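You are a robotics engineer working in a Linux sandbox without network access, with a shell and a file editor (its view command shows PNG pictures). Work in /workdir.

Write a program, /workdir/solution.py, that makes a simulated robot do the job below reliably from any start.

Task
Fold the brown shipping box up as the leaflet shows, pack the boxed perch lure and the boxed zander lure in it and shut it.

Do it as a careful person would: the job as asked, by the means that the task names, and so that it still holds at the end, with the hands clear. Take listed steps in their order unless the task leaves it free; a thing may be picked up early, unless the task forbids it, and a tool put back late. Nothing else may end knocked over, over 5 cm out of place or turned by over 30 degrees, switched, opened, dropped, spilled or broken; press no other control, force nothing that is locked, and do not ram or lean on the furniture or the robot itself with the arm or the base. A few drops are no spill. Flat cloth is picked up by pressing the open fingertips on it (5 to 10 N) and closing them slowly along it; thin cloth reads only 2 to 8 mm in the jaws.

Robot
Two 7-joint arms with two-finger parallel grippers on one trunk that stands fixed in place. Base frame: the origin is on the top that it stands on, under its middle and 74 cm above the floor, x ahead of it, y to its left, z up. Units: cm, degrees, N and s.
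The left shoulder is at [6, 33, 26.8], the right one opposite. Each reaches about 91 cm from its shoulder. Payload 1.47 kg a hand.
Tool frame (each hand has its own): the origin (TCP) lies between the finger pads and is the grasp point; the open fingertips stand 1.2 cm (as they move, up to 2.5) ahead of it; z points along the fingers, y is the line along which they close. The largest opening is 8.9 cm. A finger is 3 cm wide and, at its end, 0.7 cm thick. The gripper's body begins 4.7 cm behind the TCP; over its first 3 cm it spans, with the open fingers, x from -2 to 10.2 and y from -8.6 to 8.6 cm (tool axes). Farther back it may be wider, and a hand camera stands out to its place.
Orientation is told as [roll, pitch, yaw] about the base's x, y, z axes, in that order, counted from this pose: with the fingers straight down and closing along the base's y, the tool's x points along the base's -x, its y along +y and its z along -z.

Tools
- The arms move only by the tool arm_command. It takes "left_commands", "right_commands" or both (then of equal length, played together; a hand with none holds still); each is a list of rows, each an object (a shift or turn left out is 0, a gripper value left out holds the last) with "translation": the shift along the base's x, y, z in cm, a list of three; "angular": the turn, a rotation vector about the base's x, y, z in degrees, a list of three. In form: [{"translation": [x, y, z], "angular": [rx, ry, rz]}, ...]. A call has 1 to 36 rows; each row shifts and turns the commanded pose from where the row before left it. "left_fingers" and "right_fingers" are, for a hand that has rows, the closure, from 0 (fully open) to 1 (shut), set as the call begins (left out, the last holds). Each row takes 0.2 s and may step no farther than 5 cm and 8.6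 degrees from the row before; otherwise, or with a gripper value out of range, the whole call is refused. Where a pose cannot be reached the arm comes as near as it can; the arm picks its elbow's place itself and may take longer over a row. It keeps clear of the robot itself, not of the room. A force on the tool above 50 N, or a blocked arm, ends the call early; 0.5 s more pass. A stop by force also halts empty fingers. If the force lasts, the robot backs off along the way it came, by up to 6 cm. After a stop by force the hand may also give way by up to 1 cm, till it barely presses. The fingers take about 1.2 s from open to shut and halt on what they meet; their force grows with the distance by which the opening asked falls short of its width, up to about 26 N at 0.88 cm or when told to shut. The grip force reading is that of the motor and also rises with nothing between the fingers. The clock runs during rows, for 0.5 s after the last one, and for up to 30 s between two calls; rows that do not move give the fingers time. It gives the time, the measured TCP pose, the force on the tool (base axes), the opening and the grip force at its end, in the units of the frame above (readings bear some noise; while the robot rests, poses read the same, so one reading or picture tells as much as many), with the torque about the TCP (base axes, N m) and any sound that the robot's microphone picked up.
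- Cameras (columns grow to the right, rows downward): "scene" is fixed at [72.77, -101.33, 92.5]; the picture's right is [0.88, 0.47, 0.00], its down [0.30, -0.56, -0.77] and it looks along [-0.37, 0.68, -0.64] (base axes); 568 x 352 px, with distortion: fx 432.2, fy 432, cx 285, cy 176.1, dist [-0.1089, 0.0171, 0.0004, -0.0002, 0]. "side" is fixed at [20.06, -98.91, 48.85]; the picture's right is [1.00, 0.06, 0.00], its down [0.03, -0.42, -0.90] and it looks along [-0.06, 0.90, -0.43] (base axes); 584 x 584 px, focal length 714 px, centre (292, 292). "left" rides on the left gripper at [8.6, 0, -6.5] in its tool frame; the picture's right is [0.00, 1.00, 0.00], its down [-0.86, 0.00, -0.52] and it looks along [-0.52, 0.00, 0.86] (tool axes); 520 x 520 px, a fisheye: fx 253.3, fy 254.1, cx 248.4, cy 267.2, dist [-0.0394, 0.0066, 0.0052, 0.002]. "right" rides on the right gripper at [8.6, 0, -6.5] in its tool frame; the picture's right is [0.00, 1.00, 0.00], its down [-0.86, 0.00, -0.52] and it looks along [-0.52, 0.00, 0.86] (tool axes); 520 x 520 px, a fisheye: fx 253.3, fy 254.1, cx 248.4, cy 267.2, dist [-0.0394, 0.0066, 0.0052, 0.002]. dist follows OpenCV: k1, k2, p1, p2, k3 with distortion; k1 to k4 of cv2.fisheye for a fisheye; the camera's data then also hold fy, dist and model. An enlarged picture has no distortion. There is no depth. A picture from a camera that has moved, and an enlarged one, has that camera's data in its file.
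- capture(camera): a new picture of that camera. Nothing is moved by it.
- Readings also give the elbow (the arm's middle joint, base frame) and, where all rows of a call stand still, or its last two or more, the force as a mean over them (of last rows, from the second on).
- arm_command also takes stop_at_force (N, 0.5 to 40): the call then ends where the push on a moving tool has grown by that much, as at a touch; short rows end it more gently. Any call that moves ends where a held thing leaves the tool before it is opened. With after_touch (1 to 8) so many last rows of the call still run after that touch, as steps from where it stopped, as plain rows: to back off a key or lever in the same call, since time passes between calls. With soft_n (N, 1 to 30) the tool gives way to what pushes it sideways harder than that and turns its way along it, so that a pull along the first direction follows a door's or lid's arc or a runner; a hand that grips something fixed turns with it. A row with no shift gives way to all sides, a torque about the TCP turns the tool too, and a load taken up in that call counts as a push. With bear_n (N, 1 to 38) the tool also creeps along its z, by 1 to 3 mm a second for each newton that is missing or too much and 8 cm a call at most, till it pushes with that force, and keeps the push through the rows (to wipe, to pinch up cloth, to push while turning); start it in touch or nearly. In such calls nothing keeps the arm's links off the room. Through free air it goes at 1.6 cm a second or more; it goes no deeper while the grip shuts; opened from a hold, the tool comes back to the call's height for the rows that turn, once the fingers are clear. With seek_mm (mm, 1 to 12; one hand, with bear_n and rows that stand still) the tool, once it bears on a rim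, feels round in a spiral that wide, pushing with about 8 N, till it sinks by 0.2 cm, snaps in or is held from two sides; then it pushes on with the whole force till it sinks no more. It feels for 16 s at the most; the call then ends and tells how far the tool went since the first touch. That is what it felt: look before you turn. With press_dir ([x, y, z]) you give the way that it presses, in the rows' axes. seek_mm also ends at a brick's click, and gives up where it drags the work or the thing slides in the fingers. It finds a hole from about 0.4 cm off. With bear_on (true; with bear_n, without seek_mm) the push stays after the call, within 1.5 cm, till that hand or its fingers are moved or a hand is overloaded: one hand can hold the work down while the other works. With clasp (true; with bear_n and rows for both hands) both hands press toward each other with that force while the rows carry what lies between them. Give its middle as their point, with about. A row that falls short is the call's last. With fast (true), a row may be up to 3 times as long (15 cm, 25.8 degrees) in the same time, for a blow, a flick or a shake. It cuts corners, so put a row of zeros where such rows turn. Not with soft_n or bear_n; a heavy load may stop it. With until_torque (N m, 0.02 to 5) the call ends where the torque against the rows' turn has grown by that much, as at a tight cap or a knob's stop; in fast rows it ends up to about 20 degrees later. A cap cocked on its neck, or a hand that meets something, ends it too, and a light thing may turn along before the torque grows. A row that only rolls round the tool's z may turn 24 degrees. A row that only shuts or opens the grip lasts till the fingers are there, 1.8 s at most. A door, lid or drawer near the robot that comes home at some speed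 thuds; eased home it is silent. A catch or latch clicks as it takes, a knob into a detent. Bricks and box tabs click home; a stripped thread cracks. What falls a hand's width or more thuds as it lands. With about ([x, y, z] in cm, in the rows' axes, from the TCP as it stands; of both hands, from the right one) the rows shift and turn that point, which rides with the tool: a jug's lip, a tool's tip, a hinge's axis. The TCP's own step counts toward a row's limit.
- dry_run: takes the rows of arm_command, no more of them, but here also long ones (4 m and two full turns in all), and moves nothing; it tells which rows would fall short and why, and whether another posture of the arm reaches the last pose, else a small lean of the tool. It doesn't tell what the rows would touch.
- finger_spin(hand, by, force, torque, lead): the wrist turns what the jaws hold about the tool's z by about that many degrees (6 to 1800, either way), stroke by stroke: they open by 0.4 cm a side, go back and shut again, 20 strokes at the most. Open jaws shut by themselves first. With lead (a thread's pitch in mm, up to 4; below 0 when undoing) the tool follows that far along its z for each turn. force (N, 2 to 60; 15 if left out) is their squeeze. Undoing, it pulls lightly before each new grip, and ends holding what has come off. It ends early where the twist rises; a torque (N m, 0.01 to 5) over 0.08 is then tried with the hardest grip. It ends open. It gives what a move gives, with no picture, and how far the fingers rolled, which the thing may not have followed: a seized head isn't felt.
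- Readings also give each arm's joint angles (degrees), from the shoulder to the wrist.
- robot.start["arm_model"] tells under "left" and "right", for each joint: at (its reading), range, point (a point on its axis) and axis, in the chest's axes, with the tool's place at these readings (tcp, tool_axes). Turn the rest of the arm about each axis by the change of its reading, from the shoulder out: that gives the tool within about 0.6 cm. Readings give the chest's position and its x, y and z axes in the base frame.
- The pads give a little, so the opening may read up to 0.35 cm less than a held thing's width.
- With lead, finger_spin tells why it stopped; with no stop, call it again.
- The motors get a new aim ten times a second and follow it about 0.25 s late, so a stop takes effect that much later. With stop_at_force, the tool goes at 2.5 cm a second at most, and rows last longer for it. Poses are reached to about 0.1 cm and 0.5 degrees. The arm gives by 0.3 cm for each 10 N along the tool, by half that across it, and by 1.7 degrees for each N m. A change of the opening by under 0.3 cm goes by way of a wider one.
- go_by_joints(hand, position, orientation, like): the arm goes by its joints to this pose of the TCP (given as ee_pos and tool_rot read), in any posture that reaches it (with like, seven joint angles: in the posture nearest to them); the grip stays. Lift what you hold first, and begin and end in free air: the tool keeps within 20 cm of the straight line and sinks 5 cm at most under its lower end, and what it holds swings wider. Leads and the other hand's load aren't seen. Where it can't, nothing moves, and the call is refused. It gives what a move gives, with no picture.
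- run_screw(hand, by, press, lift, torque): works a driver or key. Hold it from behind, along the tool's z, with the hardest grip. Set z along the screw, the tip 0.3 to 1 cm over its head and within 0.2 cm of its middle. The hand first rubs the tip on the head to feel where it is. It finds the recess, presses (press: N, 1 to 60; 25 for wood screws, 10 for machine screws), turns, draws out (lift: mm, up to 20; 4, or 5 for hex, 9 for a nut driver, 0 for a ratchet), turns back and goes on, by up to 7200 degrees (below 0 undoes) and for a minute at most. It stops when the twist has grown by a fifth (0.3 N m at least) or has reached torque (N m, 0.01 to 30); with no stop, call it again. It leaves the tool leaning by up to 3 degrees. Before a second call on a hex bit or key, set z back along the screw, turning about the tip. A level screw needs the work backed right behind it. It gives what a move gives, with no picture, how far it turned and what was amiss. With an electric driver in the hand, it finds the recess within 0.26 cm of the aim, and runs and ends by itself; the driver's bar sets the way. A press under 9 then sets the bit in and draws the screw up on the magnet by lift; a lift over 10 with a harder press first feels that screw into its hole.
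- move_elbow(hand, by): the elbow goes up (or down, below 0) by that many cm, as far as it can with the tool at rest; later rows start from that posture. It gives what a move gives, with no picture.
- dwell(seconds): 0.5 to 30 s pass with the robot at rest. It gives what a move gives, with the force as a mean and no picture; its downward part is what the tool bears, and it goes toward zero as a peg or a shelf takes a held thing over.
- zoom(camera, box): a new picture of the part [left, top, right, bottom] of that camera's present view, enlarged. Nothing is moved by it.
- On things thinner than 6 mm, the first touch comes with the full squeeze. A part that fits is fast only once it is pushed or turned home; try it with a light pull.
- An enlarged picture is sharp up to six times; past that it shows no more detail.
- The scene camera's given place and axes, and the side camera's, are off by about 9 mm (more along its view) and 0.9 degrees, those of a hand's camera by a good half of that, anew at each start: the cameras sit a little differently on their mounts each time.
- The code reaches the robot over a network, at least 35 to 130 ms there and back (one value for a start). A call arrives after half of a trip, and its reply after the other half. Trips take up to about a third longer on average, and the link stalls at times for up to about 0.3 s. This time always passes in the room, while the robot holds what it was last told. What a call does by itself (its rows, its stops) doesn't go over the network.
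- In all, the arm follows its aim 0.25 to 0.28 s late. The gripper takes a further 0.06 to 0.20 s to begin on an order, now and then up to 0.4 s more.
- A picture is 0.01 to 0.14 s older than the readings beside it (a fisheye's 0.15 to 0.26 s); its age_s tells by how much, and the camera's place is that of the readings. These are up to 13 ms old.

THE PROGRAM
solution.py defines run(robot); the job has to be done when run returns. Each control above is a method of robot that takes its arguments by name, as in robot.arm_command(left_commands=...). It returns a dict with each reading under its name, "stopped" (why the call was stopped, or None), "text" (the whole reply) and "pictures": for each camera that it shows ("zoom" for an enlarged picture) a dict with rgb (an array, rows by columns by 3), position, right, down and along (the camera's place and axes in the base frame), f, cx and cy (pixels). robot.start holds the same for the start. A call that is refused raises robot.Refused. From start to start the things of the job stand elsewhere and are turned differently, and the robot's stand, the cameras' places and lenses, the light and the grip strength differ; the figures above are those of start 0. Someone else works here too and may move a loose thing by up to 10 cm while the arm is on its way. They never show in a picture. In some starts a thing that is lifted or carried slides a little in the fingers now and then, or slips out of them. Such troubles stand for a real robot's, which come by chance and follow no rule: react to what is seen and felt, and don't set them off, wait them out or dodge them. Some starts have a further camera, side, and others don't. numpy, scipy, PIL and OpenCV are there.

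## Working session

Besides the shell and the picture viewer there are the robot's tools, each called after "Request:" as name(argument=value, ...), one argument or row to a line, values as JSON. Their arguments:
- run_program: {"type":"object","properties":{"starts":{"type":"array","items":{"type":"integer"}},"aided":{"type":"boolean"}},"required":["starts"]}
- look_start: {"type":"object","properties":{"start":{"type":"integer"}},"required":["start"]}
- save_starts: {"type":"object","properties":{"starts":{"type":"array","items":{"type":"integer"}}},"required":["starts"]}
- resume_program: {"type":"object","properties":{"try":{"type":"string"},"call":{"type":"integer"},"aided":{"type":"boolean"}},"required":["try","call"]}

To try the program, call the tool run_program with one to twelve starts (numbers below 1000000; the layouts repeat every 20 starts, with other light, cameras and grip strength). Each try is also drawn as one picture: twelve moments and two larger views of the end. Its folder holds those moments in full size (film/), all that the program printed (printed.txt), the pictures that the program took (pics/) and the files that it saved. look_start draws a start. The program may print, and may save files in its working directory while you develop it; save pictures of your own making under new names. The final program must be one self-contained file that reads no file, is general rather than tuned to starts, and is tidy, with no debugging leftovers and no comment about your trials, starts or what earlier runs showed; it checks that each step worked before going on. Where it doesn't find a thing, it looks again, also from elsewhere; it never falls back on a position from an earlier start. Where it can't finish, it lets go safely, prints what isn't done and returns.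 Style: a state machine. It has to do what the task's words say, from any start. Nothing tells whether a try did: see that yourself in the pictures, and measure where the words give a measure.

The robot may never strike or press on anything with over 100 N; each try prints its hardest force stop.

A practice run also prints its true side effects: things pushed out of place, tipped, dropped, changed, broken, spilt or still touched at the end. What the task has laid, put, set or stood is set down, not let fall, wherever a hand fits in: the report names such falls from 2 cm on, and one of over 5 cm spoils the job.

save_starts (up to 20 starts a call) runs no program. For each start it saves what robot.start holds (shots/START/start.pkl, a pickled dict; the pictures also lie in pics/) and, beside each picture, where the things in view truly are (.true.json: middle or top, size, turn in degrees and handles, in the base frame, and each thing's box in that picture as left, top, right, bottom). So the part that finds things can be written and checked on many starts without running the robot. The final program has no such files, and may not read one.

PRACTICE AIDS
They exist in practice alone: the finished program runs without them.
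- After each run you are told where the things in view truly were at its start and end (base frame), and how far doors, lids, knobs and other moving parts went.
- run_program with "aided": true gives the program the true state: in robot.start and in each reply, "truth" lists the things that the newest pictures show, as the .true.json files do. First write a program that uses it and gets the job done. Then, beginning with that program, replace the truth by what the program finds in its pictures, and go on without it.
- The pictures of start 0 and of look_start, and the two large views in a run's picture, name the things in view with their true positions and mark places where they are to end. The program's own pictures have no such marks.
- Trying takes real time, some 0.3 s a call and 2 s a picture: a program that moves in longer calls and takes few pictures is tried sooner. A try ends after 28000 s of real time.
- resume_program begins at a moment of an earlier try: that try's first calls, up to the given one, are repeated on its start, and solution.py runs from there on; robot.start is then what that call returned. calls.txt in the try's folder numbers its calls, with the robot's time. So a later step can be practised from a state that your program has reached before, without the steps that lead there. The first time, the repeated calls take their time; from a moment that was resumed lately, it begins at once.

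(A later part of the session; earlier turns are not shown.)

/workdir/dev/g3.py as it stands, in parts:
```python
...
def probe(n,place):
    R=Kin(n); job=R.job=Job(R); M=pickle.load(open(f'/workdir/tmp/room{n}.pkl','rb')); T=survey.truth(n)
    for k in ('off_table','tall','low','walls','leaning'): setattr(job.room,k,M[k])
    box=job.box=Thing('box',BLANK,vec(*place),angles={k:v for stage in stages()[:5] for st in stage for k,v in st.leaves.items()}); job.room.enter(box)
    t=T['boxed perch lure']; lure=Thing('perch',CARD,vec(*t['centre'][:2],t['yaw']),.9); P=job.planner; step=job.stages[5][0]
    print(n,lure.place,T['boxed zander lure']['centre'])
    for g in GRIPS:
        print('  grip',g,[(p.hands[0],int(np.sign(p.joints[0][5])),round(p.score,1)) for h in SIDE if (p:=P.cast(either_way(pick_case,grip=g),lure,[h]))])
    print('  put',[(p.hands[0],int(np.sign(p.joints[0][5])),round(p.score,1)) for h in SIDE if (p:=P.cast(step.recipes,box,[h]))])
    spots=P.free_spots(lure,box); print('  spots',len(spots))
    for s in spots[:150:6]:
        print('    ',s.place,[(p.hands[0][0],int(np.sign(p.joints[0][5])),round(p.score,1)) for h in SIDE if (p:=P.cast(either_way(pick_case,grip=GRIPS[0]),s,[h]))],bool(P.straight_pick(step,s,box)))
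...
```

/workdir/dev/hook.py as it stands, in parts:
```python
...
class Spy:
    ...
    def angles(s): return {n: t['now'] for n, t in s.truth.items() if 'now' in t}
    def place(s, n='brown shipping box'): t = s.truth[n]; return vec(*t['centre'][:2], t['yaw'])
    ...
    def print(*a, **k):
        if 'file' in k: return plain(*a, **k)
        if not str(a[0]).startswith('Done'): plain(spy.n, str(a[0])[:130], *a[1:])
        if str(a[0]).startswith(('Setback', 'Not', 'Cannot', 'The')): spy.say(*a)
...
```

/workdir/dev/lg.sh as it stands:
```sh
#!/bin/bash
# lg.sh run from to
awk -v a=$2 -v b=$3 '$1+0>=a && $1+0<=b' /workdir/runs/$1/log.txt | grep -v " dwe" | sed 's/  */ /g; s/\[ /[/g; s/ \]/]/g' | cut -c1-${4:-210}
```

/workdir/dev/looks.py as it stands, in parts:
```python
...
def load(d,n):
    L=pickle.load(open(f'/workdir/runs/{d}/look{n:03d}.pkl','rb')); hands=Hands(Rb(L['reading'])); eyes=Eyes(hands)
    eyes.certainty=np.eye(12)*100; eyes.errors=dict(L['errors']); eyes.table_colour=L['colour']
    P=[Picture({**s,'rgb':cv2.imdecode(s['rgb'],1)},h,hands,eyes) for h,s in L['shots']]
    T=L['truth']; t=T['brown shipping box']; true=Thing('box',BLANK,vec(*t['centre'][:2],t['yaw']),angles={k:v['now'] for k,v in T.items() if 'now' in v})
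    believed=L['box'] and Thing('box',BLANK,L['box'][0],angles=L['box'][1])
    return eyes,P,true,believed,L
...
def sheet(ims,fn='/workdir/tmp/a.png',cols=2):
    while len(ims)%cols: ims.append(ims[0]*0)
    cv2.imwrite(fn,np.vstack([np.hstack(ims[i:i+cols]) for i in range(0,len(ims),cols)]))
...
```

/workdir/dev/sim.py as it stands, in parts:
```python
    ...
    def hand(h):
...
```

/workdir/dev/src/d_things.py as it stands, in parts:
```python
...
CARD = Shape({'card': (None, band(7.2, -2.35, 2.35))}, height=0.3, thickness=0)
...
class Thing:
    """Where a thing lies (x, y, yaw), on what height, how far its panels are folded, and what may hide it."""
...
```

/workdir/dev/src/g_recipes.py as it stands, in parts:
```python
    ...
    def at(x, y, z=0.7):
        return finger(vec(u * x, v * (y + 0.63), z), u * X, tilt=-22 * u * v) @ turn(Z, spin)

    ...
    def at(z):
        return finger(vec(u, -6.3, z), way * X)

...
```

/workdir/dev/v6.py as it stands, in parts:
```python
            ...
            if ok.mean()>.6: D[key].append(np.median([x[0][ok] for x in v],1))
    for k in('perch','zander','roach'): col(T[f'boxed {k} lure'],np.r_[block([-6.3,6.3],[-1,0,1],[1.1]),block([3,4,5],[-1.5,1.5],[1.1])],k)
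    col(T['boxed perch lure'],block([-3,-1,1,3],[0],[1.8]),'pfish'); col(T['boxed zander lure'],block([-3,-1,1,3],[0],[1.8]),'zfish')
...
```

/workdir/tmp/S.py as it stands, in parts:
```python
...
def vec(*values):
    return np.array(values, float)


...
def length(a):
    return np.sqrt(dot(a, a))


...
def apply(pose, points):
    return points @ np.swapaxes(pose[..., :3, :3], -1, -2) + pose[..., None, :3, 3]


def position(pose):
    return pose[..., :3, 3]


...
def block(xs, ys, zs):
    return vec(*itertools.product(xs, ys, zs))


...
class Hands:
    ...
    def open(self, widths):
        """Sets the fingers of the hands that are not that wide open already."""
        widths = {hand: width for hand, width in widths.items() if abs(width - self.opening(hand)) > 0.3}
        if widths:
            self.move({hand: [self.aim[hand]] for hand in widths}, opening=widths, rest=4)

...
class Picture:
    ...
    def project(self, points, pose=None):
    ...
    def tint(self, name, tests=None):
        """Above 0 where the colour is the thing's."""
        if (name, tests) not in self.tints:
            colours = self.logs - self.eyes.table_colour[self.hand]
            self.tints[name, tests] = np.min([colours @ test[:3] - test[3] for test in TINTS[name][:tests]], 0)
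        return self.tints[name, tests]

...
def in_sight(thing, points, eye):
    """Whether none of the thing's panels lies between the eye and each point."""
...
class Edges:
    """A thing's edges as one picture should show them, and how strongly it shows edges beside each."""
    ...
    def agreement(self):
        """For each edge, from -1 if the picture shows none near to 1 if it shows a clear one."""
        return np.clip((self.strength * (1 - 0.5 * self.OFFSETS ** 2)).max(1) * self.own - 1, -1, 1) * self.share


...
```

```bash
cd /workdir/dev; sed -i 's/6.5:.9,/4.5:.9,/' dry.py; (python3 dry.py 5 16 13 0 10 18 9 14 1 2 3 4 > /tmp/d1.txt 2>&1 &) ; cat looks.py; ./lg.sh 059_start36 520 760 200 | grep -E "look|track|LOST|PLAY|Setback|Not|find" | tail -60
```

```text
import os; os.environ['OMP_NUM_THREADS']=os.environ['OPENBLAS_NUM_THREADS']='1'
from offline import *
import re
np.set_printoptions(precision=1,suppress=True,linewidth=200)
class Rb:
    def __init__(s,r): s.start=r
def load(d,n):
    L=pickle.load(open(f'/workdir/runs/{d}/look{n:03d}.pkl','rb')); hands=Hands(Rb(L['reading'])); eyes=Eyes(hands)
    eyes.certainty=np.eye(12)*100; eyes.errors=dict(L['errors']); eyes.table_colour=L['colour']
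    P=[Picture({**s,'rgb':cv2.imdecode(s['rgb'],1)},h,hands,eyes) for h,s in L['shots']]
    T=L['truth']; t=T['brown shipping box']; true=Thing('box',BLANK,vec(*t['centre'][:2],t['yaw']),angles={k:v['now'] for k,v in T.items() if 'now' in v})
    believed=L['box'] and Thing('box',BLANK,L['box'][0],angles=L['box'][1])
    return eyes,P,true,believed,L
def inspections(pat):
    for f in sorted(glob.glob(f'/workdir/runs/{pat}/log.txt')):
        lines=open(f).read().split('\n')
        for a,b in zip(lines,lines[1:]):
            if ' measure ' in b and ' look' in a: yield f.split('/')[-2],int(re.search(r'look(\d+)',a)[1]),b.split('measure')[1]
def sheet(ims,fn='/workdir/tmp/a.png',cols=2):
    while len(ims)%cols: ims.append(ims[0]*0)
    cv2.imwrite(fn,np.vstack([np.hstack(ims[i:i+cols]) for i in range(0,len(ims),cols)]))
if __name__=='__main__':
    for d,n,m in inspections('05[34]*'):
        v=re.findall(r'(-?\d+)/(-?\d+)',m)
        if any(abs(int(a)-int(b))>7 for a,b in v): print(d,n,m)
523 1045 look59 [27. -3.1 -180.] bw=41 flap=78 fw=90 iw=96 lbe=87 lfe=90 ls=90 lw=90 lid=-2 rbe=86 rfe=90 rs=90 rw=92 wt=84 p[27.1, -1.4, 1.3]180 z[27.1, -5.9, 10.1]-180
523 1045 track box moved [0.1 -0. 0.] error [0.2 -0.1 0.1] -0.0 quality 0.91 191 
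525 1046 look60 [27. -3.1 -180.] bw=41 flap=78 fw=90 iw=96 lbe=87 lfe=90 ls=90 lw=90 lid=-2 rbe=86 rfe=90 rs=90 rw=92 wt=84 p[27.1, -1.4, 1.3]180 z[27.1, -5.9, 10.0]-180
535 1063 look61 [27. -3.1 -180.] bw=41 flap=78 fw=90 iw=96 lbe=87 lfe=90 ls=90 lw=90 lid=-2 rbe=86 rfe=90 rs=90 rw=92 wt=84 p[27.1, -1.4, 1.3]180 z[27.0, -6.7, 1.3]-180
535 1063 LOST zander true quality 0.16 96
541 1072 look62 [27. -3.1 -180.] bw=41 flap=78 fw=90 iw=96 lbe=87 lfe=90 ls=90 lw=90 lid=-2 rbe=86 rfe=90 rs=90 rw=92 wt=84 p[27.1, -1.4, 1.3]180 z[27.0, -6.7, 1.3]-180
541 1072 track zander moved [-2.2 11.2 0.2] error [-2.3 11.6 -0.1] 0.1 quality 0.76 51 BIG
541 1072 PLAY slide_box left .. at [27.2 -3.2 540.] score 7.8 cpu 95
548 1082 look63 [27. -3.1 -180.] bw=41 flap=78 fw=90 iw=96 lbe=87 lfe=90 ls=90 lw=90 lid=-2 rbe=86 rfe=90 rs=90 rw=92 wt=84 
548 1082 track box moved [-0. 0. -0.] error [0.2 -0.1 0.] -0.0 quality 0.92 298 
557 1096 look64 [27. -8.9 180.] bw=41 flap=78 fw=90 iw=96 lbe=86 lfe=90 ls=90 lw=90 lid=-2 rbe=86 rfe=90 rs=90 rw=92 wt=84 
557 1096 track box moved [0.1 -0. 0.2] error [0.1 -0.1 -0.5] -0.0 quality 0.91 308 
557 1096 PLAY pick_case pack the zander lure [] left .. at [24.7 4.9 -0.1] score 5.8 cpu 104
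564 1111 look65 [27. -8.9 180.] bw=41 flap=78 fw=90 iw=96 lbe=86 lfe=90 ls=90 lw=90 lid=-2 rbe=86 rfe=90 rs=90 rw=92 wt=84 p[27.1, -7.2, 1.3]179 z[27.0, -12.4, 1.3]179
564 1111 track zander moved [2.3 -17.5 -0.] error [0. -0.2 0.9] 0.1 quality 0.93 80 
564 1111 Setback: the zander has moved.
569 1115 look66 [27. -8.9 180.] bw=41 flap=78 fw=90 iw=96 lbe=86 lfe=90 ls=90 lw=90 lid=-2 rbe=86 rfe=90 rs=90 rw=92 wt=84 p[27.1, -7.2, 1.3]179 z[27.0, -12.4, 1.3]179
569 1115 track box moved [-0. -0. -0.] error [0.1 -0.1 -0.5] -0.0 quality 0.96 274 
574 1121 look67 [27. -8.9 180.] bw=41 flap=78 fw=90 iw=96 lbe=86 lfe=90 ls=90 lw=90 lid=-2 rbe=86 rfe=90 rs=90 rw=92 wt=84 p[27.1, -7.2, 1.3]179 z[27.0, -12.4, 1.3]179
574 1121 track zander moved [-7. 11.7 -1.2] error [-7. 11.5 -0.3] 0.1 quality 0.54 31 BIG
574 1121 PLAY slide_box left .. at [27.1 -9. 539.5] score 6.8 cpu 108
581 1130 look68 [27. -8.9 180.] bw=41 flap=78 fw=90 iw=96 lbe=86 lfe=90 ls=90 lw=90 lid=-2 rbe=86 rfe=90 rs=90 rw=92 wt=84 
581 1130 track box moved [0. 0.1 0.] error [0.1 0. -0.5] -0.0 quality 0.93 304 
590 1144 look69 [26.9 -15. 179.] bw=40 flap=78 fw=90 iw=96 lbe=86 lfe=90 ls=90 lw=90 lid=-2 rbe=86 rfe=90 rs=90 rw=92 wt=84 
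590 1144 track box moved [0. 0. -0.3] error [0.1 0. 0.1] -0.0 quality 0.95 303 
590 1144 PLAY pick_case pack the zander lure [] left .. at [20. -0.9 -1.3] score 6.8 cpu 117
596 1159 look70 [26.9 -15. 179.] bw=40 flap=78 fw=90 iw=96 lbe=86 lfe=90 ls=90 lw=90 lid=-2 rbe=86 rfe=90 rs=90 rw=92 wt=84 p[27.0, -13.3, 1.3]179 z[26.8, -18.5, 1.3]179
596 1159 track zander moved [7. -18.1 -3.3] error [0.2 -0.5 -3.6] 0.1 quality 0.74 84 BIG
596 1159 Setback: the zander has moved.
601 1164 look71 [26.9 -15. 179.] bw=40 flap=78 fw=90 iw=96 lbe=86 lfe=90 ls=90 lw=90 lid=-2 rbe=86 rfe=90 rs=90 rw=92 wt=84 p[27.0, -13.3, 1.3]179 z[26.8, -18.5, 1.3]179
601 1164 track box moved [-0. -0.1 0.1] error [0.1 -0.1 0.1] -0.0 quality 0.91 243 
607 1171 look72 [26.9 -15. 179.] bw=40 flap=78 fw=90 iw=96 lbe=86 lfe=90 ls=90 lw=90 lid=-2 rbe=86 rfe=90 rs=90 rw=92 wt=84 p[27.0, -13.3, 1.3]179 z[26.8, -18.5, 1.3]179
607 1171 LOST zander true quality 0.14 84
611 1175 look73 [26.9 -15. 179.] bw=40 flap=78 fw=90 iw=96 lbe=86 lfe=90 ls=90 lw=90 lid=-2 rbe=86 rfe=90 rs=90 rw=92 wt=84 p[27.0, -13.3, 1.3]179 z[26.8, -18.5, 1.3]179
611 1175 LOST zander true quality 0.01 86
615 1180 look74 [26.9 -15. 179.] bw=40 flap=78 fw=90 iw=96 lbe=86 lfe=90 ls=90 lw=90 lid=-2 rbe=86 rfe=90 rs=90 rw=92 wt=84 p[27.0, -13.3, 1.3]179 z[26.8, -18.5, 1.3]179
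615 1180 LOST zander true quality -0.08 80
615 1180 LOST zander true quality -0.08 80
615 1180 track zander moved [1. 16.9 36.] error [-15.7 -26.5 22.7] 0.1 quality 0.50 23 BIG
615 1180 PLAY pick_case pack the zander lure [] right !. at [11.1 -45. 201.7] score 4.8 cpu 136
623 1204 look75 [26.9 -15. 179.] bw=40 flap=78 fw=90 iw=96 lbe=86 lfe=90 ls=90 lw=90 lid=-2 rbe=86 rfe=90 rs=90 rw=92 wt=84 p[27.0, -13.3, 1.3]179 z[26.8, -18.5, 1.3]179
623 1204 LOST zander true quality 0.84 39
623 1204 Setback: the zander is not to be seen.
628 1208 look76 [26.9 -15. 179.] bw=40 flap=78 fw=90 iw=96 lbe=86 lfe=90 ls=90 lw=90 lid=-2 rbe=86 rfe=90 rs=90 rw=92 wt=84 p[27.0, -13.3, 1.3]179 z[26.8, -18.5, 1.3]179
628 1208 track box moved [0.1 -0.1 -0.4] error [0.2 -0.2 -0.2] -0.0 quality 0.93 210 
630 1211 Setback: the right arm cannot go there.
634 1214 look77 [26.9 -15. 179.] bw=40 flap=78 fw=90 iw=96 lbe=86 lfe=90 ls=90 lw=90 lid=-2 rbe=86 rfe=90 rs=90 rw=92 wt=84 p[27.0, -13.3, 1.3]179 z[26.8, -18.5, 1.3]179
634 1214 track box moved [-0.1 -0.1 -0.2] error [0.1 -0.3 -0.5] -0.0 quality 0.95 154 
639 1220 look78 [26.9 -15. 179.] bw=40 flap=78 fw=90 iw=96 lbe=86 lfe=90 ls=90 lw=90 lid=-2 rbe=86 rfe=90 rs=90 rw=92 wt=84 p[27.0, -13.3, 1.3]179 z[26.8, -18.5, 1.3]179
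639 1220 LOST zander true quality 0.73 38
641 1222 Setback: the right arm cannot go there.
645 1225 look79 [26.9 -15. 179.] bw=40 flap=78 fw=90 iw=96 lbe=86 lfe=90 ls=90 lw=90 lid=-2 rbe=86 rfe=90 rs=90 rw=92 wt=84 p[27.0, -13.3, 1.3]179 z[26.8, -18.5, 1.3]179
645 1225 track box moved [-0.2 -0.1 0.2] error [-0.1 -0.3 -0.3] -0.0 quality 0.96 196 
645 1225 Not done: pack the zander lure; shut the lid.
648 1226 look80 [26.9 -15. 179.] bw=40 flap=78 fw=90 iw=96 lbe=86 lfe=90 ls=90 lw=90 lid=-2 rbe=86 rfe=90 rs=90 rw=92 wt=84 p[27.0, -13.3, 1.3]179 z[26.8, -18.5, 1.3]179
```

```bash
cd /workdir/dev; cat > t_.py <<'E'
from looks import *
ims=[]
for n in (61,62,72,74):
    eyes,P,true,bel,L=load('059_start36',n); t=L['truth']['boxed zander lure']
    z=Thing('zander',CARD,vec(*t['centre'][:2],t['yaw']),t['centre'][2]-1,behind=true)
    for p in P:
        im=np.ascontiguousarray(np.asarray(p.shot['rgb'])[...,::-1]).copy()
        e=Edges(z,p,.35); a=e.agreement()
        c=p.project(position(z.pose)[None])[0][0]
        print(n,p.hand,len(a),a.sum().round(1),c)
        if len(a)<15: continue
        m=(np.clip(p.tint('zander')*600+128,0,255)).astype(np.uint8); m=cv2.cvtColor(m,cv2.COLOR_GRAY2BGR)
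        out=[]
        for I in (im,m):
            M=np.array([[2,0,200-2*c[0]],[0,2,200-2*c[1]]]); I=cv2.warpAffine(I,M,(400,400))
            if I is not im:
              for px,v in zip(e.pixels,a): cv2.circle(I,tuple(int(x) for x in (px-c)*2+200),1,(0,255,0) if v>0 else (0,0,255),-1)
            out.append(I)
        ims+=out
sheet(ims,cols=4)
E
python3 t_.py; cat src/d_things.py | sed -n 60,116p
```

```text
61 left 48 26.8 [342.4 272.7]
61 right 48 -11.7 [251.3 220.3]
62 left 48 6.1 [242.6 217.4]
62 right 14 7.0 [236.7 321.3]
72 left 36 17.6 [375.1 292.2]
72 right 48 -5.5 [243.8 222. ]
74 left 38 2.1 [375.1 292.2]
74 right 47 -13.9 [267.2 200.4]

def band(half_width, near, far):
    return [(-half_width, near), (half_width, near), (half_width, far), (-half_width, far)]


def mirrored(outline, across, along=1):
    return [(x * across, y * along) for x, y in outline]


ACROSS = {'right': 1, 'left': -1}
ALONG = {'front': -1, 'back': 1}
BLANK = Shape({
    'floor': (None, band(9.4, -6.65, 6.65)),
    **{f'{side} side': ('floor', mirrored([(9.4, -6.3), (9.4, 6.3), (15.5, 6.3), (15.5, -6.3)], u))
       for side, u in ACROSS.items()},
    **{f'{side} {end} ear': (f'{side} side', mirrored([(9.7, 6.3), (15.4, 6.3), (15.4, 10.8), (14.55, 12.25), (9.7, 12.25)], u, v))
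       for side, u in ACROSS.items() for end, v in ALONG.items()},
    'front wall': ('floor', band(9.5, -6.65, -12.75)),
    'wall top': ('front wall', band(9.1, -12.75, -13.45)),
    'inner wall': ('wall top', [(-9.1, -13.45), (9.1, -13.45), (8.85, -19.45), (-8.85, -19.45)]),
    'back wall': ('floor', band(9.5, 6.65, 12.75)),
    'lid': ('back wall', band(8.97, 12.75, 25.05)),
    'flap': ('lid', [(-8.3, 25.05), (8.3, 25.05), (7.3, 30.3), (-7.3, 30.3)]),
    **{f'{side} wing': ('lid', mirrored([(8.97, 24.3), (8.97, 13.35), (10.2, 13.6), (11.5, 14.6), (12.8, 16.2), (13.7, 17.8),
                                         (14.25, 19.5), (14.25, 22.2)], u)) for side, u in ACROSS.items()},
}, height=0.15, thickness=0.3)

# A lure lies in a clear case on a coloured card; the card is what the cameras see.
CASE = vec(14.5, 4.8, 2)
CARD = Shape({'card': (None, band(7.2, -2.35, 2.35))}, height=0.3, thickness=0)
BOARD = Shape({'board': (None, band(9.5, -13.5, 13.5))}, height=0.5, thickness=1)
BOARD_TOP = 0.9


@dataclass
class Thing:
    """Where a thing lies (x, y, yaw), on what height, how far its panels are folded, and what may hide it."""
    name: str
    shape: Shape
    place: np.ndarray = None
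    level: float = 0.
    angles: dict = field(default_factory=dict)
    behind: 'Thing' = None

    @property
    def pose(self):
        return shift(self.level * Z) @ placed(self.place)

    def frames(self):
        return self.pose @ self.shape.frames(self.angles)

    def footprint(self, margin=0.):
        """The map cells under the thing."""
        return ndimage.distance_transform_edt(~cells_at(apply(self.pose, self.shape.surface(self.angles, 0.6)[0]))) <= margin

    def changed(self, place=None, **angles):
        return replace(self, place=self.place if place is None else place, angles={**self.angles, **angles})
```

View /workdir/tmp/a.png

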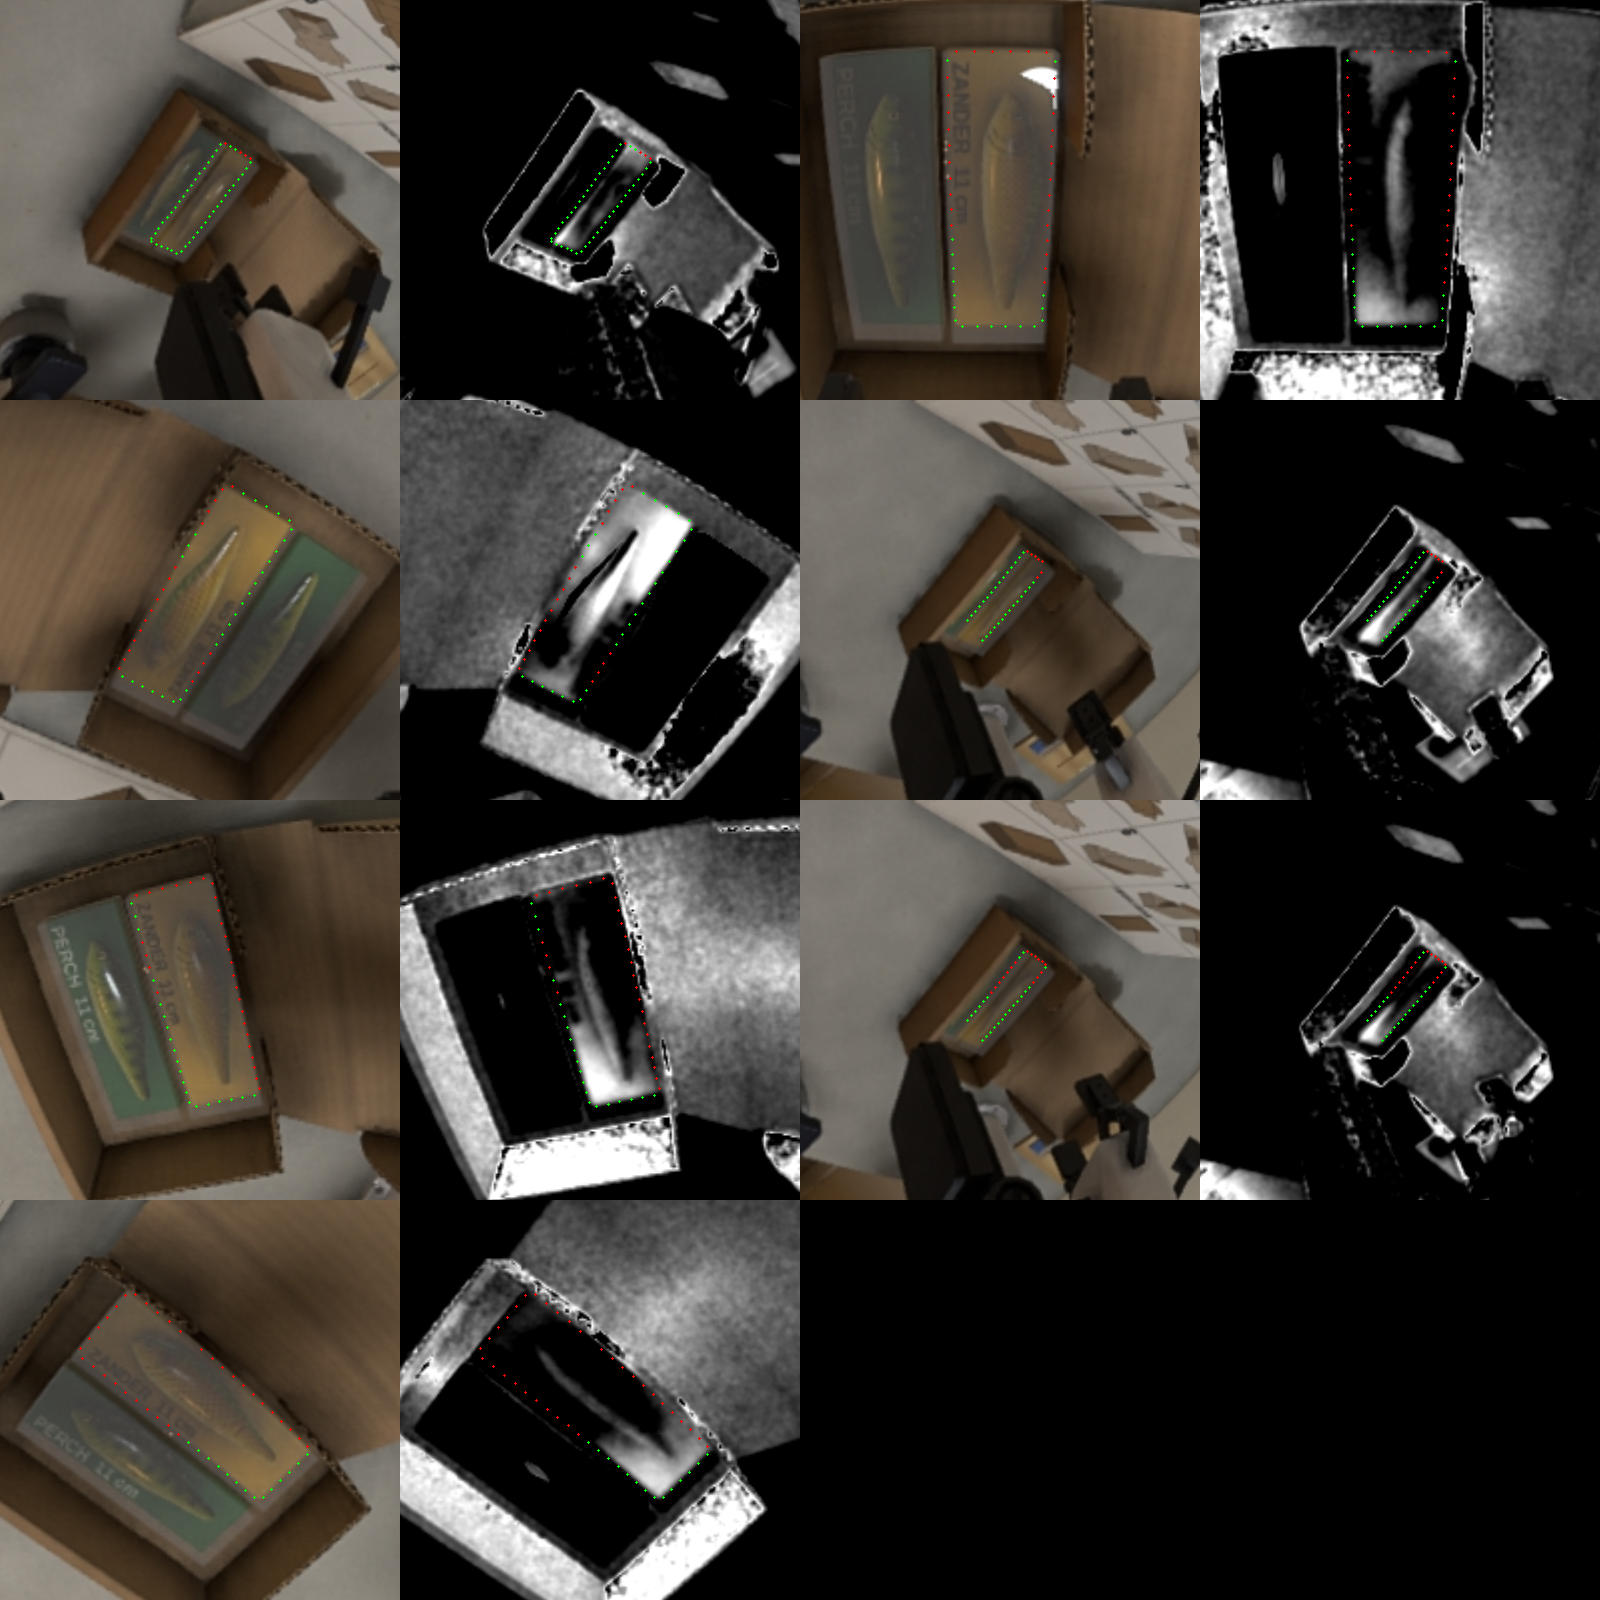

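```bash
cd /workdir/dev; cat /tmp/d1.txt | sed 's/.*\(fwo.*\)/\1/' | cut -c1-200; cat > t_.py <<'E'
from looks import *
rows=[]
for f in sorted(glob.glob('/workdir/runs/05[6-9]*/look*.pkl')):
    d,n=f.split('/')[-2],int(f[-7:-4])
    L=pickle.load(open(f,'rb'))
    if not (L['step'] or '').startswith('pack') or L.get('carrier') or 'boxed zander lure' not in L['truth'] or 'boxed perch lure' not in L['truth']: continue
    eyes,P,true,bel,L=load(d,n); inv=np.linalg.inv(true.pose)
    T={k:L['truth'][f'boxed {k} lure'] for k in ('perch','zander')}
    th={k:Thing(k,CARD,vec(*t['centre'][:2],t['yaw']),t['centre'][2]-1,behind=true) for k,t in T.items()}
    ins={k:length(t.place[:2]-true.place[:2])<6 and t.level<2 for k,t in th.items()}
    for p in P:
        col=p.logs-eyes.table_colour[p.hand]; out=''
        regs={k:apply(th[k].pose,block(np.arange(-6.5,6.6,.5),np.arange(-1.8,1.9,.4),[.3])) for k in th if ins[k]}
        if not ins['zander']: regs['floor']=apply(true.pose,block(np.arange(-6.5,6.6,.5),np.arange(1.5,5.2,.4),[.3]))
        for k,pts in regs.items():
            rg,sh=p.at(col[...,0]-col[...,1],pts); gb,_=p.at(col[...,1]-col[...,2],pts); sh&=in_sight(true,pts,position(p.pose))
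            if sh.mean()>.5: out+=f' | {k} rg {np.percentile(rg[sh],[10,50,90]).round(2).tolist()} gb {np.percentile(gb[sh],[10,50,90]).round(2).tolist()}'.replace('0.','.')
        if out: rows.append((d,n,p.hand[0],length(position(p.pose)-position(true.pose)),out))
pickle.dump(rows,open('/tmp/rows.pkl','wb'))
import re
for k in ('floor','perch','zander'):
    v=np.array([[float(x) for x in re.findall(r'-?\d*\.\d+',s)] for r in rows for s in r[4].split('|') if s.startswith(' '+k)])
    print(k,len(v)); print(np.percentile(v,[0,5,50,95,100],axis=0).round(2).tolist())
E
python3 t_.py
```

```text
floor 171
[[0.06, 0.13, 0.14, 0.06, 0.17, 0.18], [0.11, 0.13, 0.14, 0.13, 0.18, 0.18], [0.16, 0.17, 0.18, 0.19, 0.21, 0.22], [0.2, 0.2, 0.21, 0.22, 0.23, 0.25], [0.21, 0.23, 0.25, 0.25, 0.27, 0.31]]
perch 56
[[-0.39, -0.17, -0.07, -0.05, -0.02, 0.09], [-0.28, -0.14, -0.06, -0.05, -0.0, 0.1], [-0.2, -0.06, 0.01, 0.01, 0.1, 0.25], [-0.1, -0.02, 0.04, 0.12, 0.22, 0.38], [-0.06, 0.01, 0.1, 0.16, 0.31, 0.45]]
zander 48
[[-0.03, 0.07, 0.11, -0.02, 0.05, 0.2], [0.01, 0.07, 0.11, -0.0, 0.11, 0.23], [0.07, 0.11, 0.14, 0.11, 0.22, 0.4], [0.1, 0.16, 0.2, 0.24, 0.39, 0.53], [0.13, 0.17, 0.21, 0.26, 0.42, 0.63]]
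```

```bash
cd /workdir/dev; cat /tmp/d1.txt | sed 's/.*\(fwo.*\)/\1/' | cut -c1-200; cat > t_.py <<'E'
from looks import *
rows=[]
for f in sorted(glob.glob('/workdir/runs/05[4-9]*/look*.pkl')):
    d,n=f.split('/')[-2],int(f[-7:-4])
    L=pickle.load(open(f,'rb'))
    if not (L['step'] or '').startswith(('pack','shut')) or L.get('carrier') or 'boxed zander lure' not in L['truth'] or 'boxed perch lure' not in L['truth']: continue
    eyes,P,true,bel,L=load(d,n); inv=np.linalg.inv(true.pose)
    if true.angles.get('lid',0)>20: continue
    T={k:L['truth'][f'boxed {k} lure'] for k in ('perch','zander')}
    ins={k:length(vec(*t['centre'][:2])-true.place[:2])<6 and t['centre'][2]<3 for k,t in T.items()}
    for p in P:
        col=p.logs-eyes.table_colour[p.hand]; rg,gb=col[...,0]-col[...,1],col[...,1]-col[...,2]
        for k,y in (('perch',-2),('zander',3.3)):
            pts=apply(true.pose,block(np.arange(-6.5,6.6,.5),y+np.arange(-1.6,1.7,.4),[.6]))
            a,sh=p.at(rg,pts); b,_=p.at(gb,pts); sh&=in_sight(true,pts,position(p.pose))
            if sh.mean()>.4: rows.append((d,n,p.hand[0],k,ins[k],a[sh],b[sh],sh.mean()))
pickle.dump(rows,open('/tmp/rows.pkl','wb'))
for w in (1.0,1.3,1.8,2.5):
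  for q in (70,85):
    for k in ('perch','zander'):
        print(w,q,k,*[f"{i} n{len(v)} {np.percentile(v,[0,5,50,95,100]).round(2).tolist()}" for i in (False,True) for v in [[np.percentile(r[6]-w*r[5],q) for r in rows if r[3]==k and r[4]==i]]])
E
python3 t_.py
```

```text
fwo:l fw:l SLIDE:l(36,15,136) lw:r SLIDE:l(33,24,176) f:r SLIDE:r(18,18,-124) rw:r SLIDE:r(24,0,-174) bw:r pick:r! pl:r! pick:r! zl:r! SLIDE:r(27,-6,-174) l:r <<The box is folded, packed and shut.>> 
     {}
1.0 70 perch False n139 [0.02, 0.03, 0.04, 0.07, 0.35] True n59 [0.04, 0.09, 0.22, 0.45, 0.53]
1.0 70 zander False n189 [0.02, 0.03, 0.04, 0.07, 0.22] True n56 [0.02, 0.08, 0.14, 0.32, 0.34]
1.0 85 perch False n139 [0.02, 0.03, 0.05, 0.07, 0.43] True n59 [0.09, 0.13, 0.31, 0.48, 0.74]
1.0 85 zander False n189 [0.03, 0.03, 0.05, 0.07, 0.38] True n56 [0.07, 0.11, 0.21, 0.38, 0.46]
1.3 70 perch False n139 [-0.04, -0.03, -0.01, 0.03, 0.4] True n59 [0.04, 0.1, 0.24, 0.51, 0.56]
1.3 70 zander False n189 [-0.04, -0.03, -0.01, 0.03, 0.17] True n56 [-0.0, 0.05, 0.1, 0.28, 0.3]
1.3 85 perch False n139 [-0.03, -0.02, -0.0, 0.03, 0.5] True n59 [0.09, 0.15, 0.35, 0.55, 0.85]
1.3 85 zander False n189 [-0.03, -0.02, -0.0, 0.03, 0.45] True n56 [0.03, 0.08, 0.17, 0.34, 0.42]
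1.8 70 perch False n139 [-0.13, -0.13, -0.09, -0.03, 0.47] True n59 [0.05, 0.11, 0.28, 0.58, 0.65]
1.8 70 zander False n189 [-0.14, -0.13, -0.09, -0.04, 0.16] True n56 [-0.04, -0.0, 0.06, 0.23, 0.24]
1.8 85 perch False n139 [-0.13, -0.12, -0.09, -0.03, 0.63] True n59 [0.1, 0.15, 0.43, 0.68, 1.03]
1.8 85 zander False n189 [-0.13, -0.12, -0.09, -0.03, 0.58] True n56 [-0.01, 0.03, 0.1, 0.28, 0.34]
2.5 70 perch False n139 [-0.28, -0.27, -0.21, -0.12, 0.56] True n59 [0.03, 0.12, 0.35, 0.7, 0.73]
2.5 70 zander False n189 [-0.29, -0.27, -0.21, -0.13, 0.21] True n56 [-0.11, -0.1, -0.01, 0.16, 0.17]
2.5 85 perch False n139 [-0.27, -0.26, -0.21, -0.12, 0.81] True n59 [0.11, 0.19, 0.53, 0.87, 1.28]
2.5 85 zander False n189 [-0.28, -0.26, -0.2, -0.12, 0.75] True n56 [-0.09, -0.07, 0.02, 0.23, 0.26]
```

```bash
cd /workdir/dev; python3 - <<'E'
import pickle,numpy as np
for r in pickle.load(open('/tmp/rows.pkl','rb')):
    v=np.percentile(r[6]-1.3*r[5],85)
    if (v>0.045 and not r[4]) or (v<0.09 and r[4]): print(r[:5],round(v,2),round(r[7],2))
E
cat /tmp/d1.txt | sed 's/\(^[0-9]* cpu [0-9]*s\).*\(fwo.*\)/\1 \2/' | cut -c1-200; ps aux | grep dry | head -3
```

```text
('054_start15', 47, 'l', 'perch', False) 0.5 1.0
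('054_start15', 47, 'l', 'zander', np.False_) 0.45 0.87
('054_start15', 47, 'r', 'zander', np.False_) 0.05 0.52
('054_start15', 57, 'l', 'zander', False) 0.25 1.0
('058_start30', 81, 'r', 'zander', True) 0.08 1.0
('059_start34', 67, 'l', 'perch', True) 0.09 1.0
('059_start34', 69, 'l', 'zander', True) 0.03 0.98
('059_start34', 69, 'r', 'zander', True) 0.06 1.0
('059_start36', 61, 'l', 'zander', True) 0.08 1.0
('059_start36', 61, 'r', 'zander', True) 0.09 1.0
('059_start36', 77, 'l', 'zander', True) 0.07 0.92
5 cpu 62s fwo:l fw:l SLIDE:l(36,15,136) lw:r SLIDE:l(33,24,176) f:r SLIDE:r(18,18,-124) rw:r SLIDE:r(24,0,-174) bw:r pick:r! pl:r! pick:r! zl:r! SLIDE:r(27,-6,-174) l:r <<The box is folded, packed and
     {}
agent     3479  0.0  0.0   4320  2636 ?        S    14:30   0:00 grep dry
```

```bash
cd /workdir/dev; python3 - <<'E'
import pickle,numpy as np
R=[r for r in pickle.load(open('/tmp/rows.pkl','rb')) if r[0]!='054_start15']
for nm,f in dict(gb=lambda r:np.ptp(np.percentile(r[6],[15,85])),gb2=lambda r:np.ptp(np.percentile(r[6],[25,75])),gb3=lambda r:np.ptp(np.percentile(r[6]-r[5],[15,85])),gb4=lambda r:np.ptp(np.percentile(r[6]-1.3*r[5],[15,85])),gb5=lambda r:np.ptp(np.percentile(r[6]-1.3*r[5],[25,90]))).items():
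    for k in ('perch','zander'):
        print(nm,k,*[f"{i} n{len(v)} {np.percentile(v,[0,5,50,95,99,100]).round(2).tolist()}" for i in (False,True) for v in [[f(r) for r in R if r[3]==k and r[4]==i]]])
E
```

```text
gb perch False n138 [0.01, 0.01, 0.02, 0.02, 0.02, 0.05] True n56 [0.1, 0.11, 0.18, 0.28, 0.31, 0.32]
gb zander False n173 [0.01, 0.01, 0.01, 0.07, 0.11, 0.15] True n53 [0.09, 0.14, 0.21, 0.36, 0.43, 0.45]
gb2 perch False n138 [0.01, 0.01, 0.01, 0.01, 0.02, 0.03] True n56 [0.06, 0.07, 0.12, 0.18, 0.21, 0.22]
gb2 zander False n173 [0.01, 0.01, 0.01, 0.04, 0.07, 0.12] True n53 [0.06, 0.09, 0.14, 0.23, 0.28, 0.28]
gb3 perch False n138 [0.01, 0.01, 0.02, 0.02, 0.03, 0.04] True n56 [0.11, 0.13, 0.24, 0.35, 0.47, 0.62]
gb3 zander False n173 [0.01, 0.01, 0.02, 0.03, 0.06, 0.07] True n53 [0.07, 0.1, 0.16, 0.29, 0.35, 0.36]
gb4 perch False n138 [0.01, 0.01, 0.02, 0.02, 0.03, 0.04] True n56 [0.1, 0.15, 0.27, 0.39, 0.57, 0.74]
gb4 zander False n173 [0.01, 0.01, 0.02, 0.03, 0.04, 0.05] True n53 [0.07, 0.09, 0.16, 0.27, 0.33, 0.34]
gb5 perch False n138 [0.01, 0.01, 0.02, 0.02, 0.03, 0.03] True n56 [0.1, 0.14, 0.26, 0.39, 0.56, 0.76]
gb5 zander False n173 [0.01, 0.01, 0.02, 0.03, 0.04, 0.04] True n53 [0.07, 0.09, 0.15, 0.28, 0.33, 0.35]
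```

```bash
cd /workdir/dev; grep -h -E "LOST (zander|perch)" /workdir/runs/05[6-9]*/log.txt | wc -l; grep -E "(LOST|track) (zander|perch)" /workdir/runs/05[89]*/log.txt | sed 's/.*runs.//; s/.log.txt//; s/  */ /g' | cut -c1-150; cat > t_.py <<'E'
from looks import *
ims=[]
for d,n in (('059_start33',67),('059_start33',66)):
    eyes,P,true,bel,L=load(d,n); t=L['truth']['boxed zander lure']
    z=Thing('zander',CARD,vec(*t['centre'][:2],t['yaw']),t['centre'][2]-1,behind=true)
    for p in P:
        im=np.ascontiguousarray(np.asarray(p.shot['rgb'])[...,::-1]).copy()
        e=Edges(z,p,.35); a=e.agreement()
        c=p.project(position(z.pose)[None])[0][0]
        print(n,p.hand,len(a),a.sum().round(1),c)
        if len(a)<15: continue
        m=(np.clip(p.tint('zander',1)*400+128,0,255)).astype(np.uint8); m=cv2.cvtColor(m,cv2.COLOR_GRAY2BGR)
        out=[]
        for I in (im,m):
            M=np.array([[1.6,0,200-1.6*c[0]],[0,1.6,200-1.6*c[1]]]); I=cv2.warpAffine(I,M,(400,400))
            if I is not im:
              for px,v in zip(e.pixels,a): cv2.circle(I,tuple(int(x) for x in (px-c)*1.6+200),1,(0,255,0) if v>0 else (0,0,255),-1)
            out.append(I)
        ims+=out
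sheet(ims,cols=4)
E
python3 t_.py; cat w5.py | head -40
```

```text
14
058_start21: 13 20 track perch moved [ 0.8 7.9 -0.1] error [ 0. 0.3 -0.3] -0.0 quality 0.87 183 
058_start21: 13 20 track zander moved [-0.1 -0.8 -0.1] error [-0. 0.1 -0.3] -0.0 quality 0.90 191 
058_start21:426 883 track perch moved [-0.1 0. -0. ] error [-0.1 0.3 -0.3] -0.0 quality 0.91 96 
058_start21:434 894 track perch moved [ 0.1 -0.3 0.2] error [ 0. -0.1 -0.1] -0.0 quality 0.89 80 
058_start21:457 927 track perch moved [ 0.1 -0.1 0.3] error [ 0. 0. -0.1] 0.1 quality 0.76 48 
058_start21:463 933 track zander moved [-0.1 -0. 0.1] error [-0.1 0. -0.2] -0.0 quality 0.77 96 
058_start21:470 942 track zander moved [ 0.1 -0.1 -0.1] error [-0. -0.1 -0.3] -0.0 quality 0.84 85 
058_start21:492 973 track zander moved [-0.2 -0.4 0.5] error [-0. -0.2 0.7] 0.1 quality 0.34 78 
058_start22: 10 18 track perch moved [-8. 0.1 0.2] error [-0.2 0.2 -0.2] -0.0 quality 0.97 191 
058_start22: 10 18 track zander moved [ 0.8 0. -0.2] error [-0. 0.1 -0.5] 0.0 quality 0.82 178 
058_start22:401 870 track perch moved [ 0. -0.2 0.1] error [-0.2 0. -0.1] -0.0 quality 0.90 96 
058_start22:409 883 track perch moved [ 0.1 -0.1 -0.1] error [-0.1 -0. -0.2] -0.0 quality 0.93 83 
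058_start22:431 919 track perch moved [ 0. 0.2 -0.4] error [0. 0. 0.9] 0.3 quality 0.73 96 
058_start22:437 924 track perch moved [ 0.1 0. -179.9] error [0.1 0. 1. ] 0.3 quality 0.53 93 
058_start22:448 939 track perch moved [-0.1 0. -0.4] error [-0. 0.1 0.6] 0.3 quality 0.47 96 
058_start22:454 945 track perch moved [ 0. -0.1 0.5] error [0. 0. 1.1] 0.3 quality 0.51 93 
058_start22:476 980 track perch moved [0.1 0.1 0.4] error [ 0.1 -0.1 0.4] 0.0 quality 0.82 48 
058_start22:482 988 track zander moved [-0.1 -0. 0.1] error [-0.1 0.1 -0.4] 0.0 quality 0.69 90 
058_start22:489 998 track zander moved [ 0.2 -0.2 0.2] error [ 0.1 -0.1 -0.2] -0.0 quality 0.47 54 
058_start22:512 1034 LOST zander true quality 0.43 77
058_start22:517 1040 track zander moved [-0. 0.4 0.2] error [0. 0.1 0.1] 0.0 quality 0.87 77 
058_start25: 10 16 track perch moved [-7.8 -0.4 0. ] error [-0.1 -0.2 0. ] -0.0 quality 0.83 166 
058_start25: 10 16 track zander moved [ 1. 0.2 -0. ] error [ 0.2 -0. -0. ] 0.0 quality 0.85 190 
058_start30: 10 16 track perch moved [ 7.6 -0.7 0.5] error [-0.2 0.3 0.9] -0.0 quality 0.89 160 BIG
058_start30: 10 16 track zander moved [-0.7 0. -0. ] error [0. 0.3 0.4] 0.0 quality 0.92 141 
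058_start30:615 1269 track perch moved [ 0.1 -0.2 -0.2] error [-0.1 0.1 0.7] -0.0 quality 0.80 73 
058_start30:624 1279 track perch moved [-0. -0.1 -0. ] error [-0.1 0. 0.7] -0.0 quality 0.78 71 
058_start30:656 1320 track perch moved [0. 0.4 0.6] error [-0.2 0.1 -0.1] 0.1 quality 0.88 70 
058_start30:665 1331 track zander moved [-0.1 -0.1 0.3] error [-0.1 0.2 0.7] -0.0 quality 0.49 68 
058_start30:674 1344 track zander moved [ 0. -0.2 -0.1] error [-0.1 0. 0.6] -0.0 quality 0.90 68 
058_start30:697 1380 track zander moved [0. 0.3 1.2] error [-0.1 0.1 0.7] 0.0 quality 0.32 96 
059_start25: 11 17 track perch moved [-7.8 -0.4 0.3] error [-0.1 -0.2 0.3] 0.0 quality 0.81 165 
059_start25: 11 17 track zander moved [ 1. 0.2 -0.1] error [ 0.2 -0. -0.1] 0.0 quality 0.84 188 
059_start33: 10 16 track perch moved [7.6 1.4 0.1] error [-0.1 -0.2 -0.1] 0.0 quality 0.85 185 
059_start33: 10 16 track zander moved [-0.6 -0.2 -0. ] error [ 0.1 -0.1 -0.3] 0.0 quality 0.87 123 
059_start33:534 1084 track perch moved [0.2 0.2 0.2] error [ 0.1 -0.1 0.1] -0.0 quality 0.91 77 
059_start33:543 1096 track perch moved [-0.1 -0. -0. ] error [ 0. -0.1 0.1] -0.0 quality 0.78 78 
059_start33:566 1131 track perch moved [-0.2 -0.5 1.7] error [-0.1 -0.1 1.2] 0.1 quality 0.76 75 
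059_start33:574 1142 track zander moved [-0. 0.1 0.3] error [0.1 0. 0. ] 0.0 quality 0.70 48 
059_start33:584 1157 LOST zander true quality 0.26 48
059_start33:596 1178 track zander moved [-0. 0. 0.1] error [0.1 0. 0.1] -0.0 quality 0.67 48 
059_start33:604 1189 track zander moved [-0. 0. 0.1] error [0.1 0. 0.2] -0.0 quality 0.80 48 
059_start33:626 1223 track zander moved [ 0.3 -0.3 0.5] error [ 0.2 -0.1 -0. ] 0.0 quality 0.65 96 
059_start34: 10 16 LOST perch true quality 0.60 14
059_start34: 10 16 track zander moved [ 1. -0. -0.4] error [0.3 0.2 0.2] 0.0 quality 0.76 125 
059_start34:498 1038 track perch moved [-7.9 -0.4 -0.2] error [0. 0. 0.4] -0.0 quality 0.79 48 
059_start34:507 1052 track perch moved [ 0.1 -0. -0. ] error [ 0.1 -0. 0.3] -0.0 quality 0.77 46 
059_start34:530 1087 track perch moved [-0.2 0.4 -0.9] error [-0.1 0.1 -0.6] 0.1 quality 0.57 69 
059_start34:539 1102 track zander moved [-0.2 -0.1 0.3] error [0.1 0.1 0.5] 0.0 quality 0.51 64 
059_start34:546 1112 track zander moved [-0. -0.1 -0.1] error [0.1 0. 0.4] -0.0 quality 0.41 58 
059_start34:581 1158 LOST zander true quality 0.12 96
059_start34:587 1166 LOST zander true quality -0.03 95
059_start34:591 1171 LOST zander true quality -0.07 83
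059_start34:595 1175 track zander moved [ 0.3 0.1 -1.3] error [ 0.1 -0.3 -1.6] 0.1 quality 0.34 96 
059_start36: 11 18 track perch moved [-2. -7.6 -0.5] error [-0.5 -0.2 -0.7] 0.0 quality 0.77 127 BIG
059_start36: 11 18 track zander moved [0.2 0.9 0.6] error [-0.2 0. 0.3] 0.0 quality 0.84 149 
059_start36:471 970 track perch moved [0.5 0.2 0.9] error [-0. 0. 0.1] -0.0 quality 0.82 83 
059_start36:478 980 track perch moved [-0. 0.1 -0.2] error [-0. 0.1 -0. ] -0.0 quality 0.46 83 
059_start36:501 1016 track perch moved [ 0.3 -0.4 0.1] error [0.1 0. 0.1] 0.1 quality 0.74 74 
059_start36:507 1023 track zander moved [ 0.3 -0. -0.1] error [0.1 0. 0.2] -0.0 quality 0.74 86 
059_start36:513 1029 track zander moved [-0.1 0.2 -0.2] error [-0. 0.2 -0. ] -0.0 quality 0.90 85 
059_start36:535 1063 LOST zander true quality 0.16 96
059_start36:541 1072 track zander moved [-2.2 11.2 0.2] error [-2.3 11.6 -0.1] 0.1 quality 0.76 51 BIG
059_start36:564 1111 track zander moved [ 2.3 -17.5 -0. ] error [ 0. -0.2 0.9] 0.1 quality 0.93 80 
059_start36:574 1121 track zander moved [-7. 11.7 -1.2] error [-7. 11.5 -0.3] 0.1 quality 0.54 31 BIG
059_start36:596 1159 track zander moved [ 7. -18.1 -3.3] error [ 0.2 -0.5 -3.6] 0.1 quality 0.74 84 BIG
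059_start36:607 1171 LOST zander true quality 0.14 84
059_start36:611 1175 LOST zander true quality 0.01 86
059_start36:615 1180 LOST zander true quality -0.08 80
059_start36:615 1180 LOST zander true quality -0.08 80
059_start36:615 1180 track zander moved [ 1. 16.9 36. ] error [-15.7 -26.5 22.7] 0.1 quality 0.50 23 BIG
059_start36:623 1204 LOST zander true quality 0.84 39
059_start36:639 1220 LOST zander true quality 0.73 38
67 left 0 0.0 [402.3 359.7]
67 right 48 12.7 [249.2 243.8]
66 left 0 0.0 [402.3 359.7]
66 right 48 36.4 [247.6 220.9]
"""tracking benchmark of the lure finder"""
from w4 import *
C=[c for c in cases() if c[4]<2]
DATA=[(c,*load(c[0],c[1])[:2]) for c in C]
def bench(label,height=.3,th=0,size=(7.2,2.35),zt=None,pt=None,only=None,verbose=False):
    S.CARD=Shape({'card':(None,band(size[0],-size[1],size[1]))},height=height,thickness=th)
    if zt is not None: S.TINTS['zander']=vec(*zt)
    if pt is not None: S.TINTS['perch']=vec(*pt)
    rs=np.random.RandomState(0); res={'perch':[],'zander':[]}
    for (d,n,name,place,level),eyes,P in DATA:
        pert=rs.uniform(-1,1,3)*(.6,.6,4)
        if only and name!=only: continue
        for p in P: p.tints={}
        got=eyes.fit(Thing(name,S.CARD,place+pert,level),P); q=eyes.quality(got,P)
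        e=(np.linalg.inv(placed(place))@placed(got.place))[:2,3]; res[name].append((*e,wrap(got.place-place)[2],got.level-level,*q))
        if verbose and (length(e)>.4 or q[0]<.65): print('  ',d,n,name,np.round(res[name][-1],2))
    for k,v in res.items():
        if v:
            v=np.array(v); print(label,k,len(v),'|along|',np.round(np.percentile(np.abs(v[:,0]),[50,90,100]),2).tolist(),'|across|',np.round(np.percentile(np.abs(v[:,1]),[50,90,100]),2).tolist(),'yaw',np.round(np.percentile(np.abs(v[:,2]),[50,90,100]),1).tolist(),'lev',np.round(np.percentile(v[:,3],[10,50,90]),2).tolist(),'q',np.round(np.percentile(v[:,4],[0,10,50]),2).tolist(),flush=True)
if __name__=='__main__':
    exec(sys.argv[1])
```

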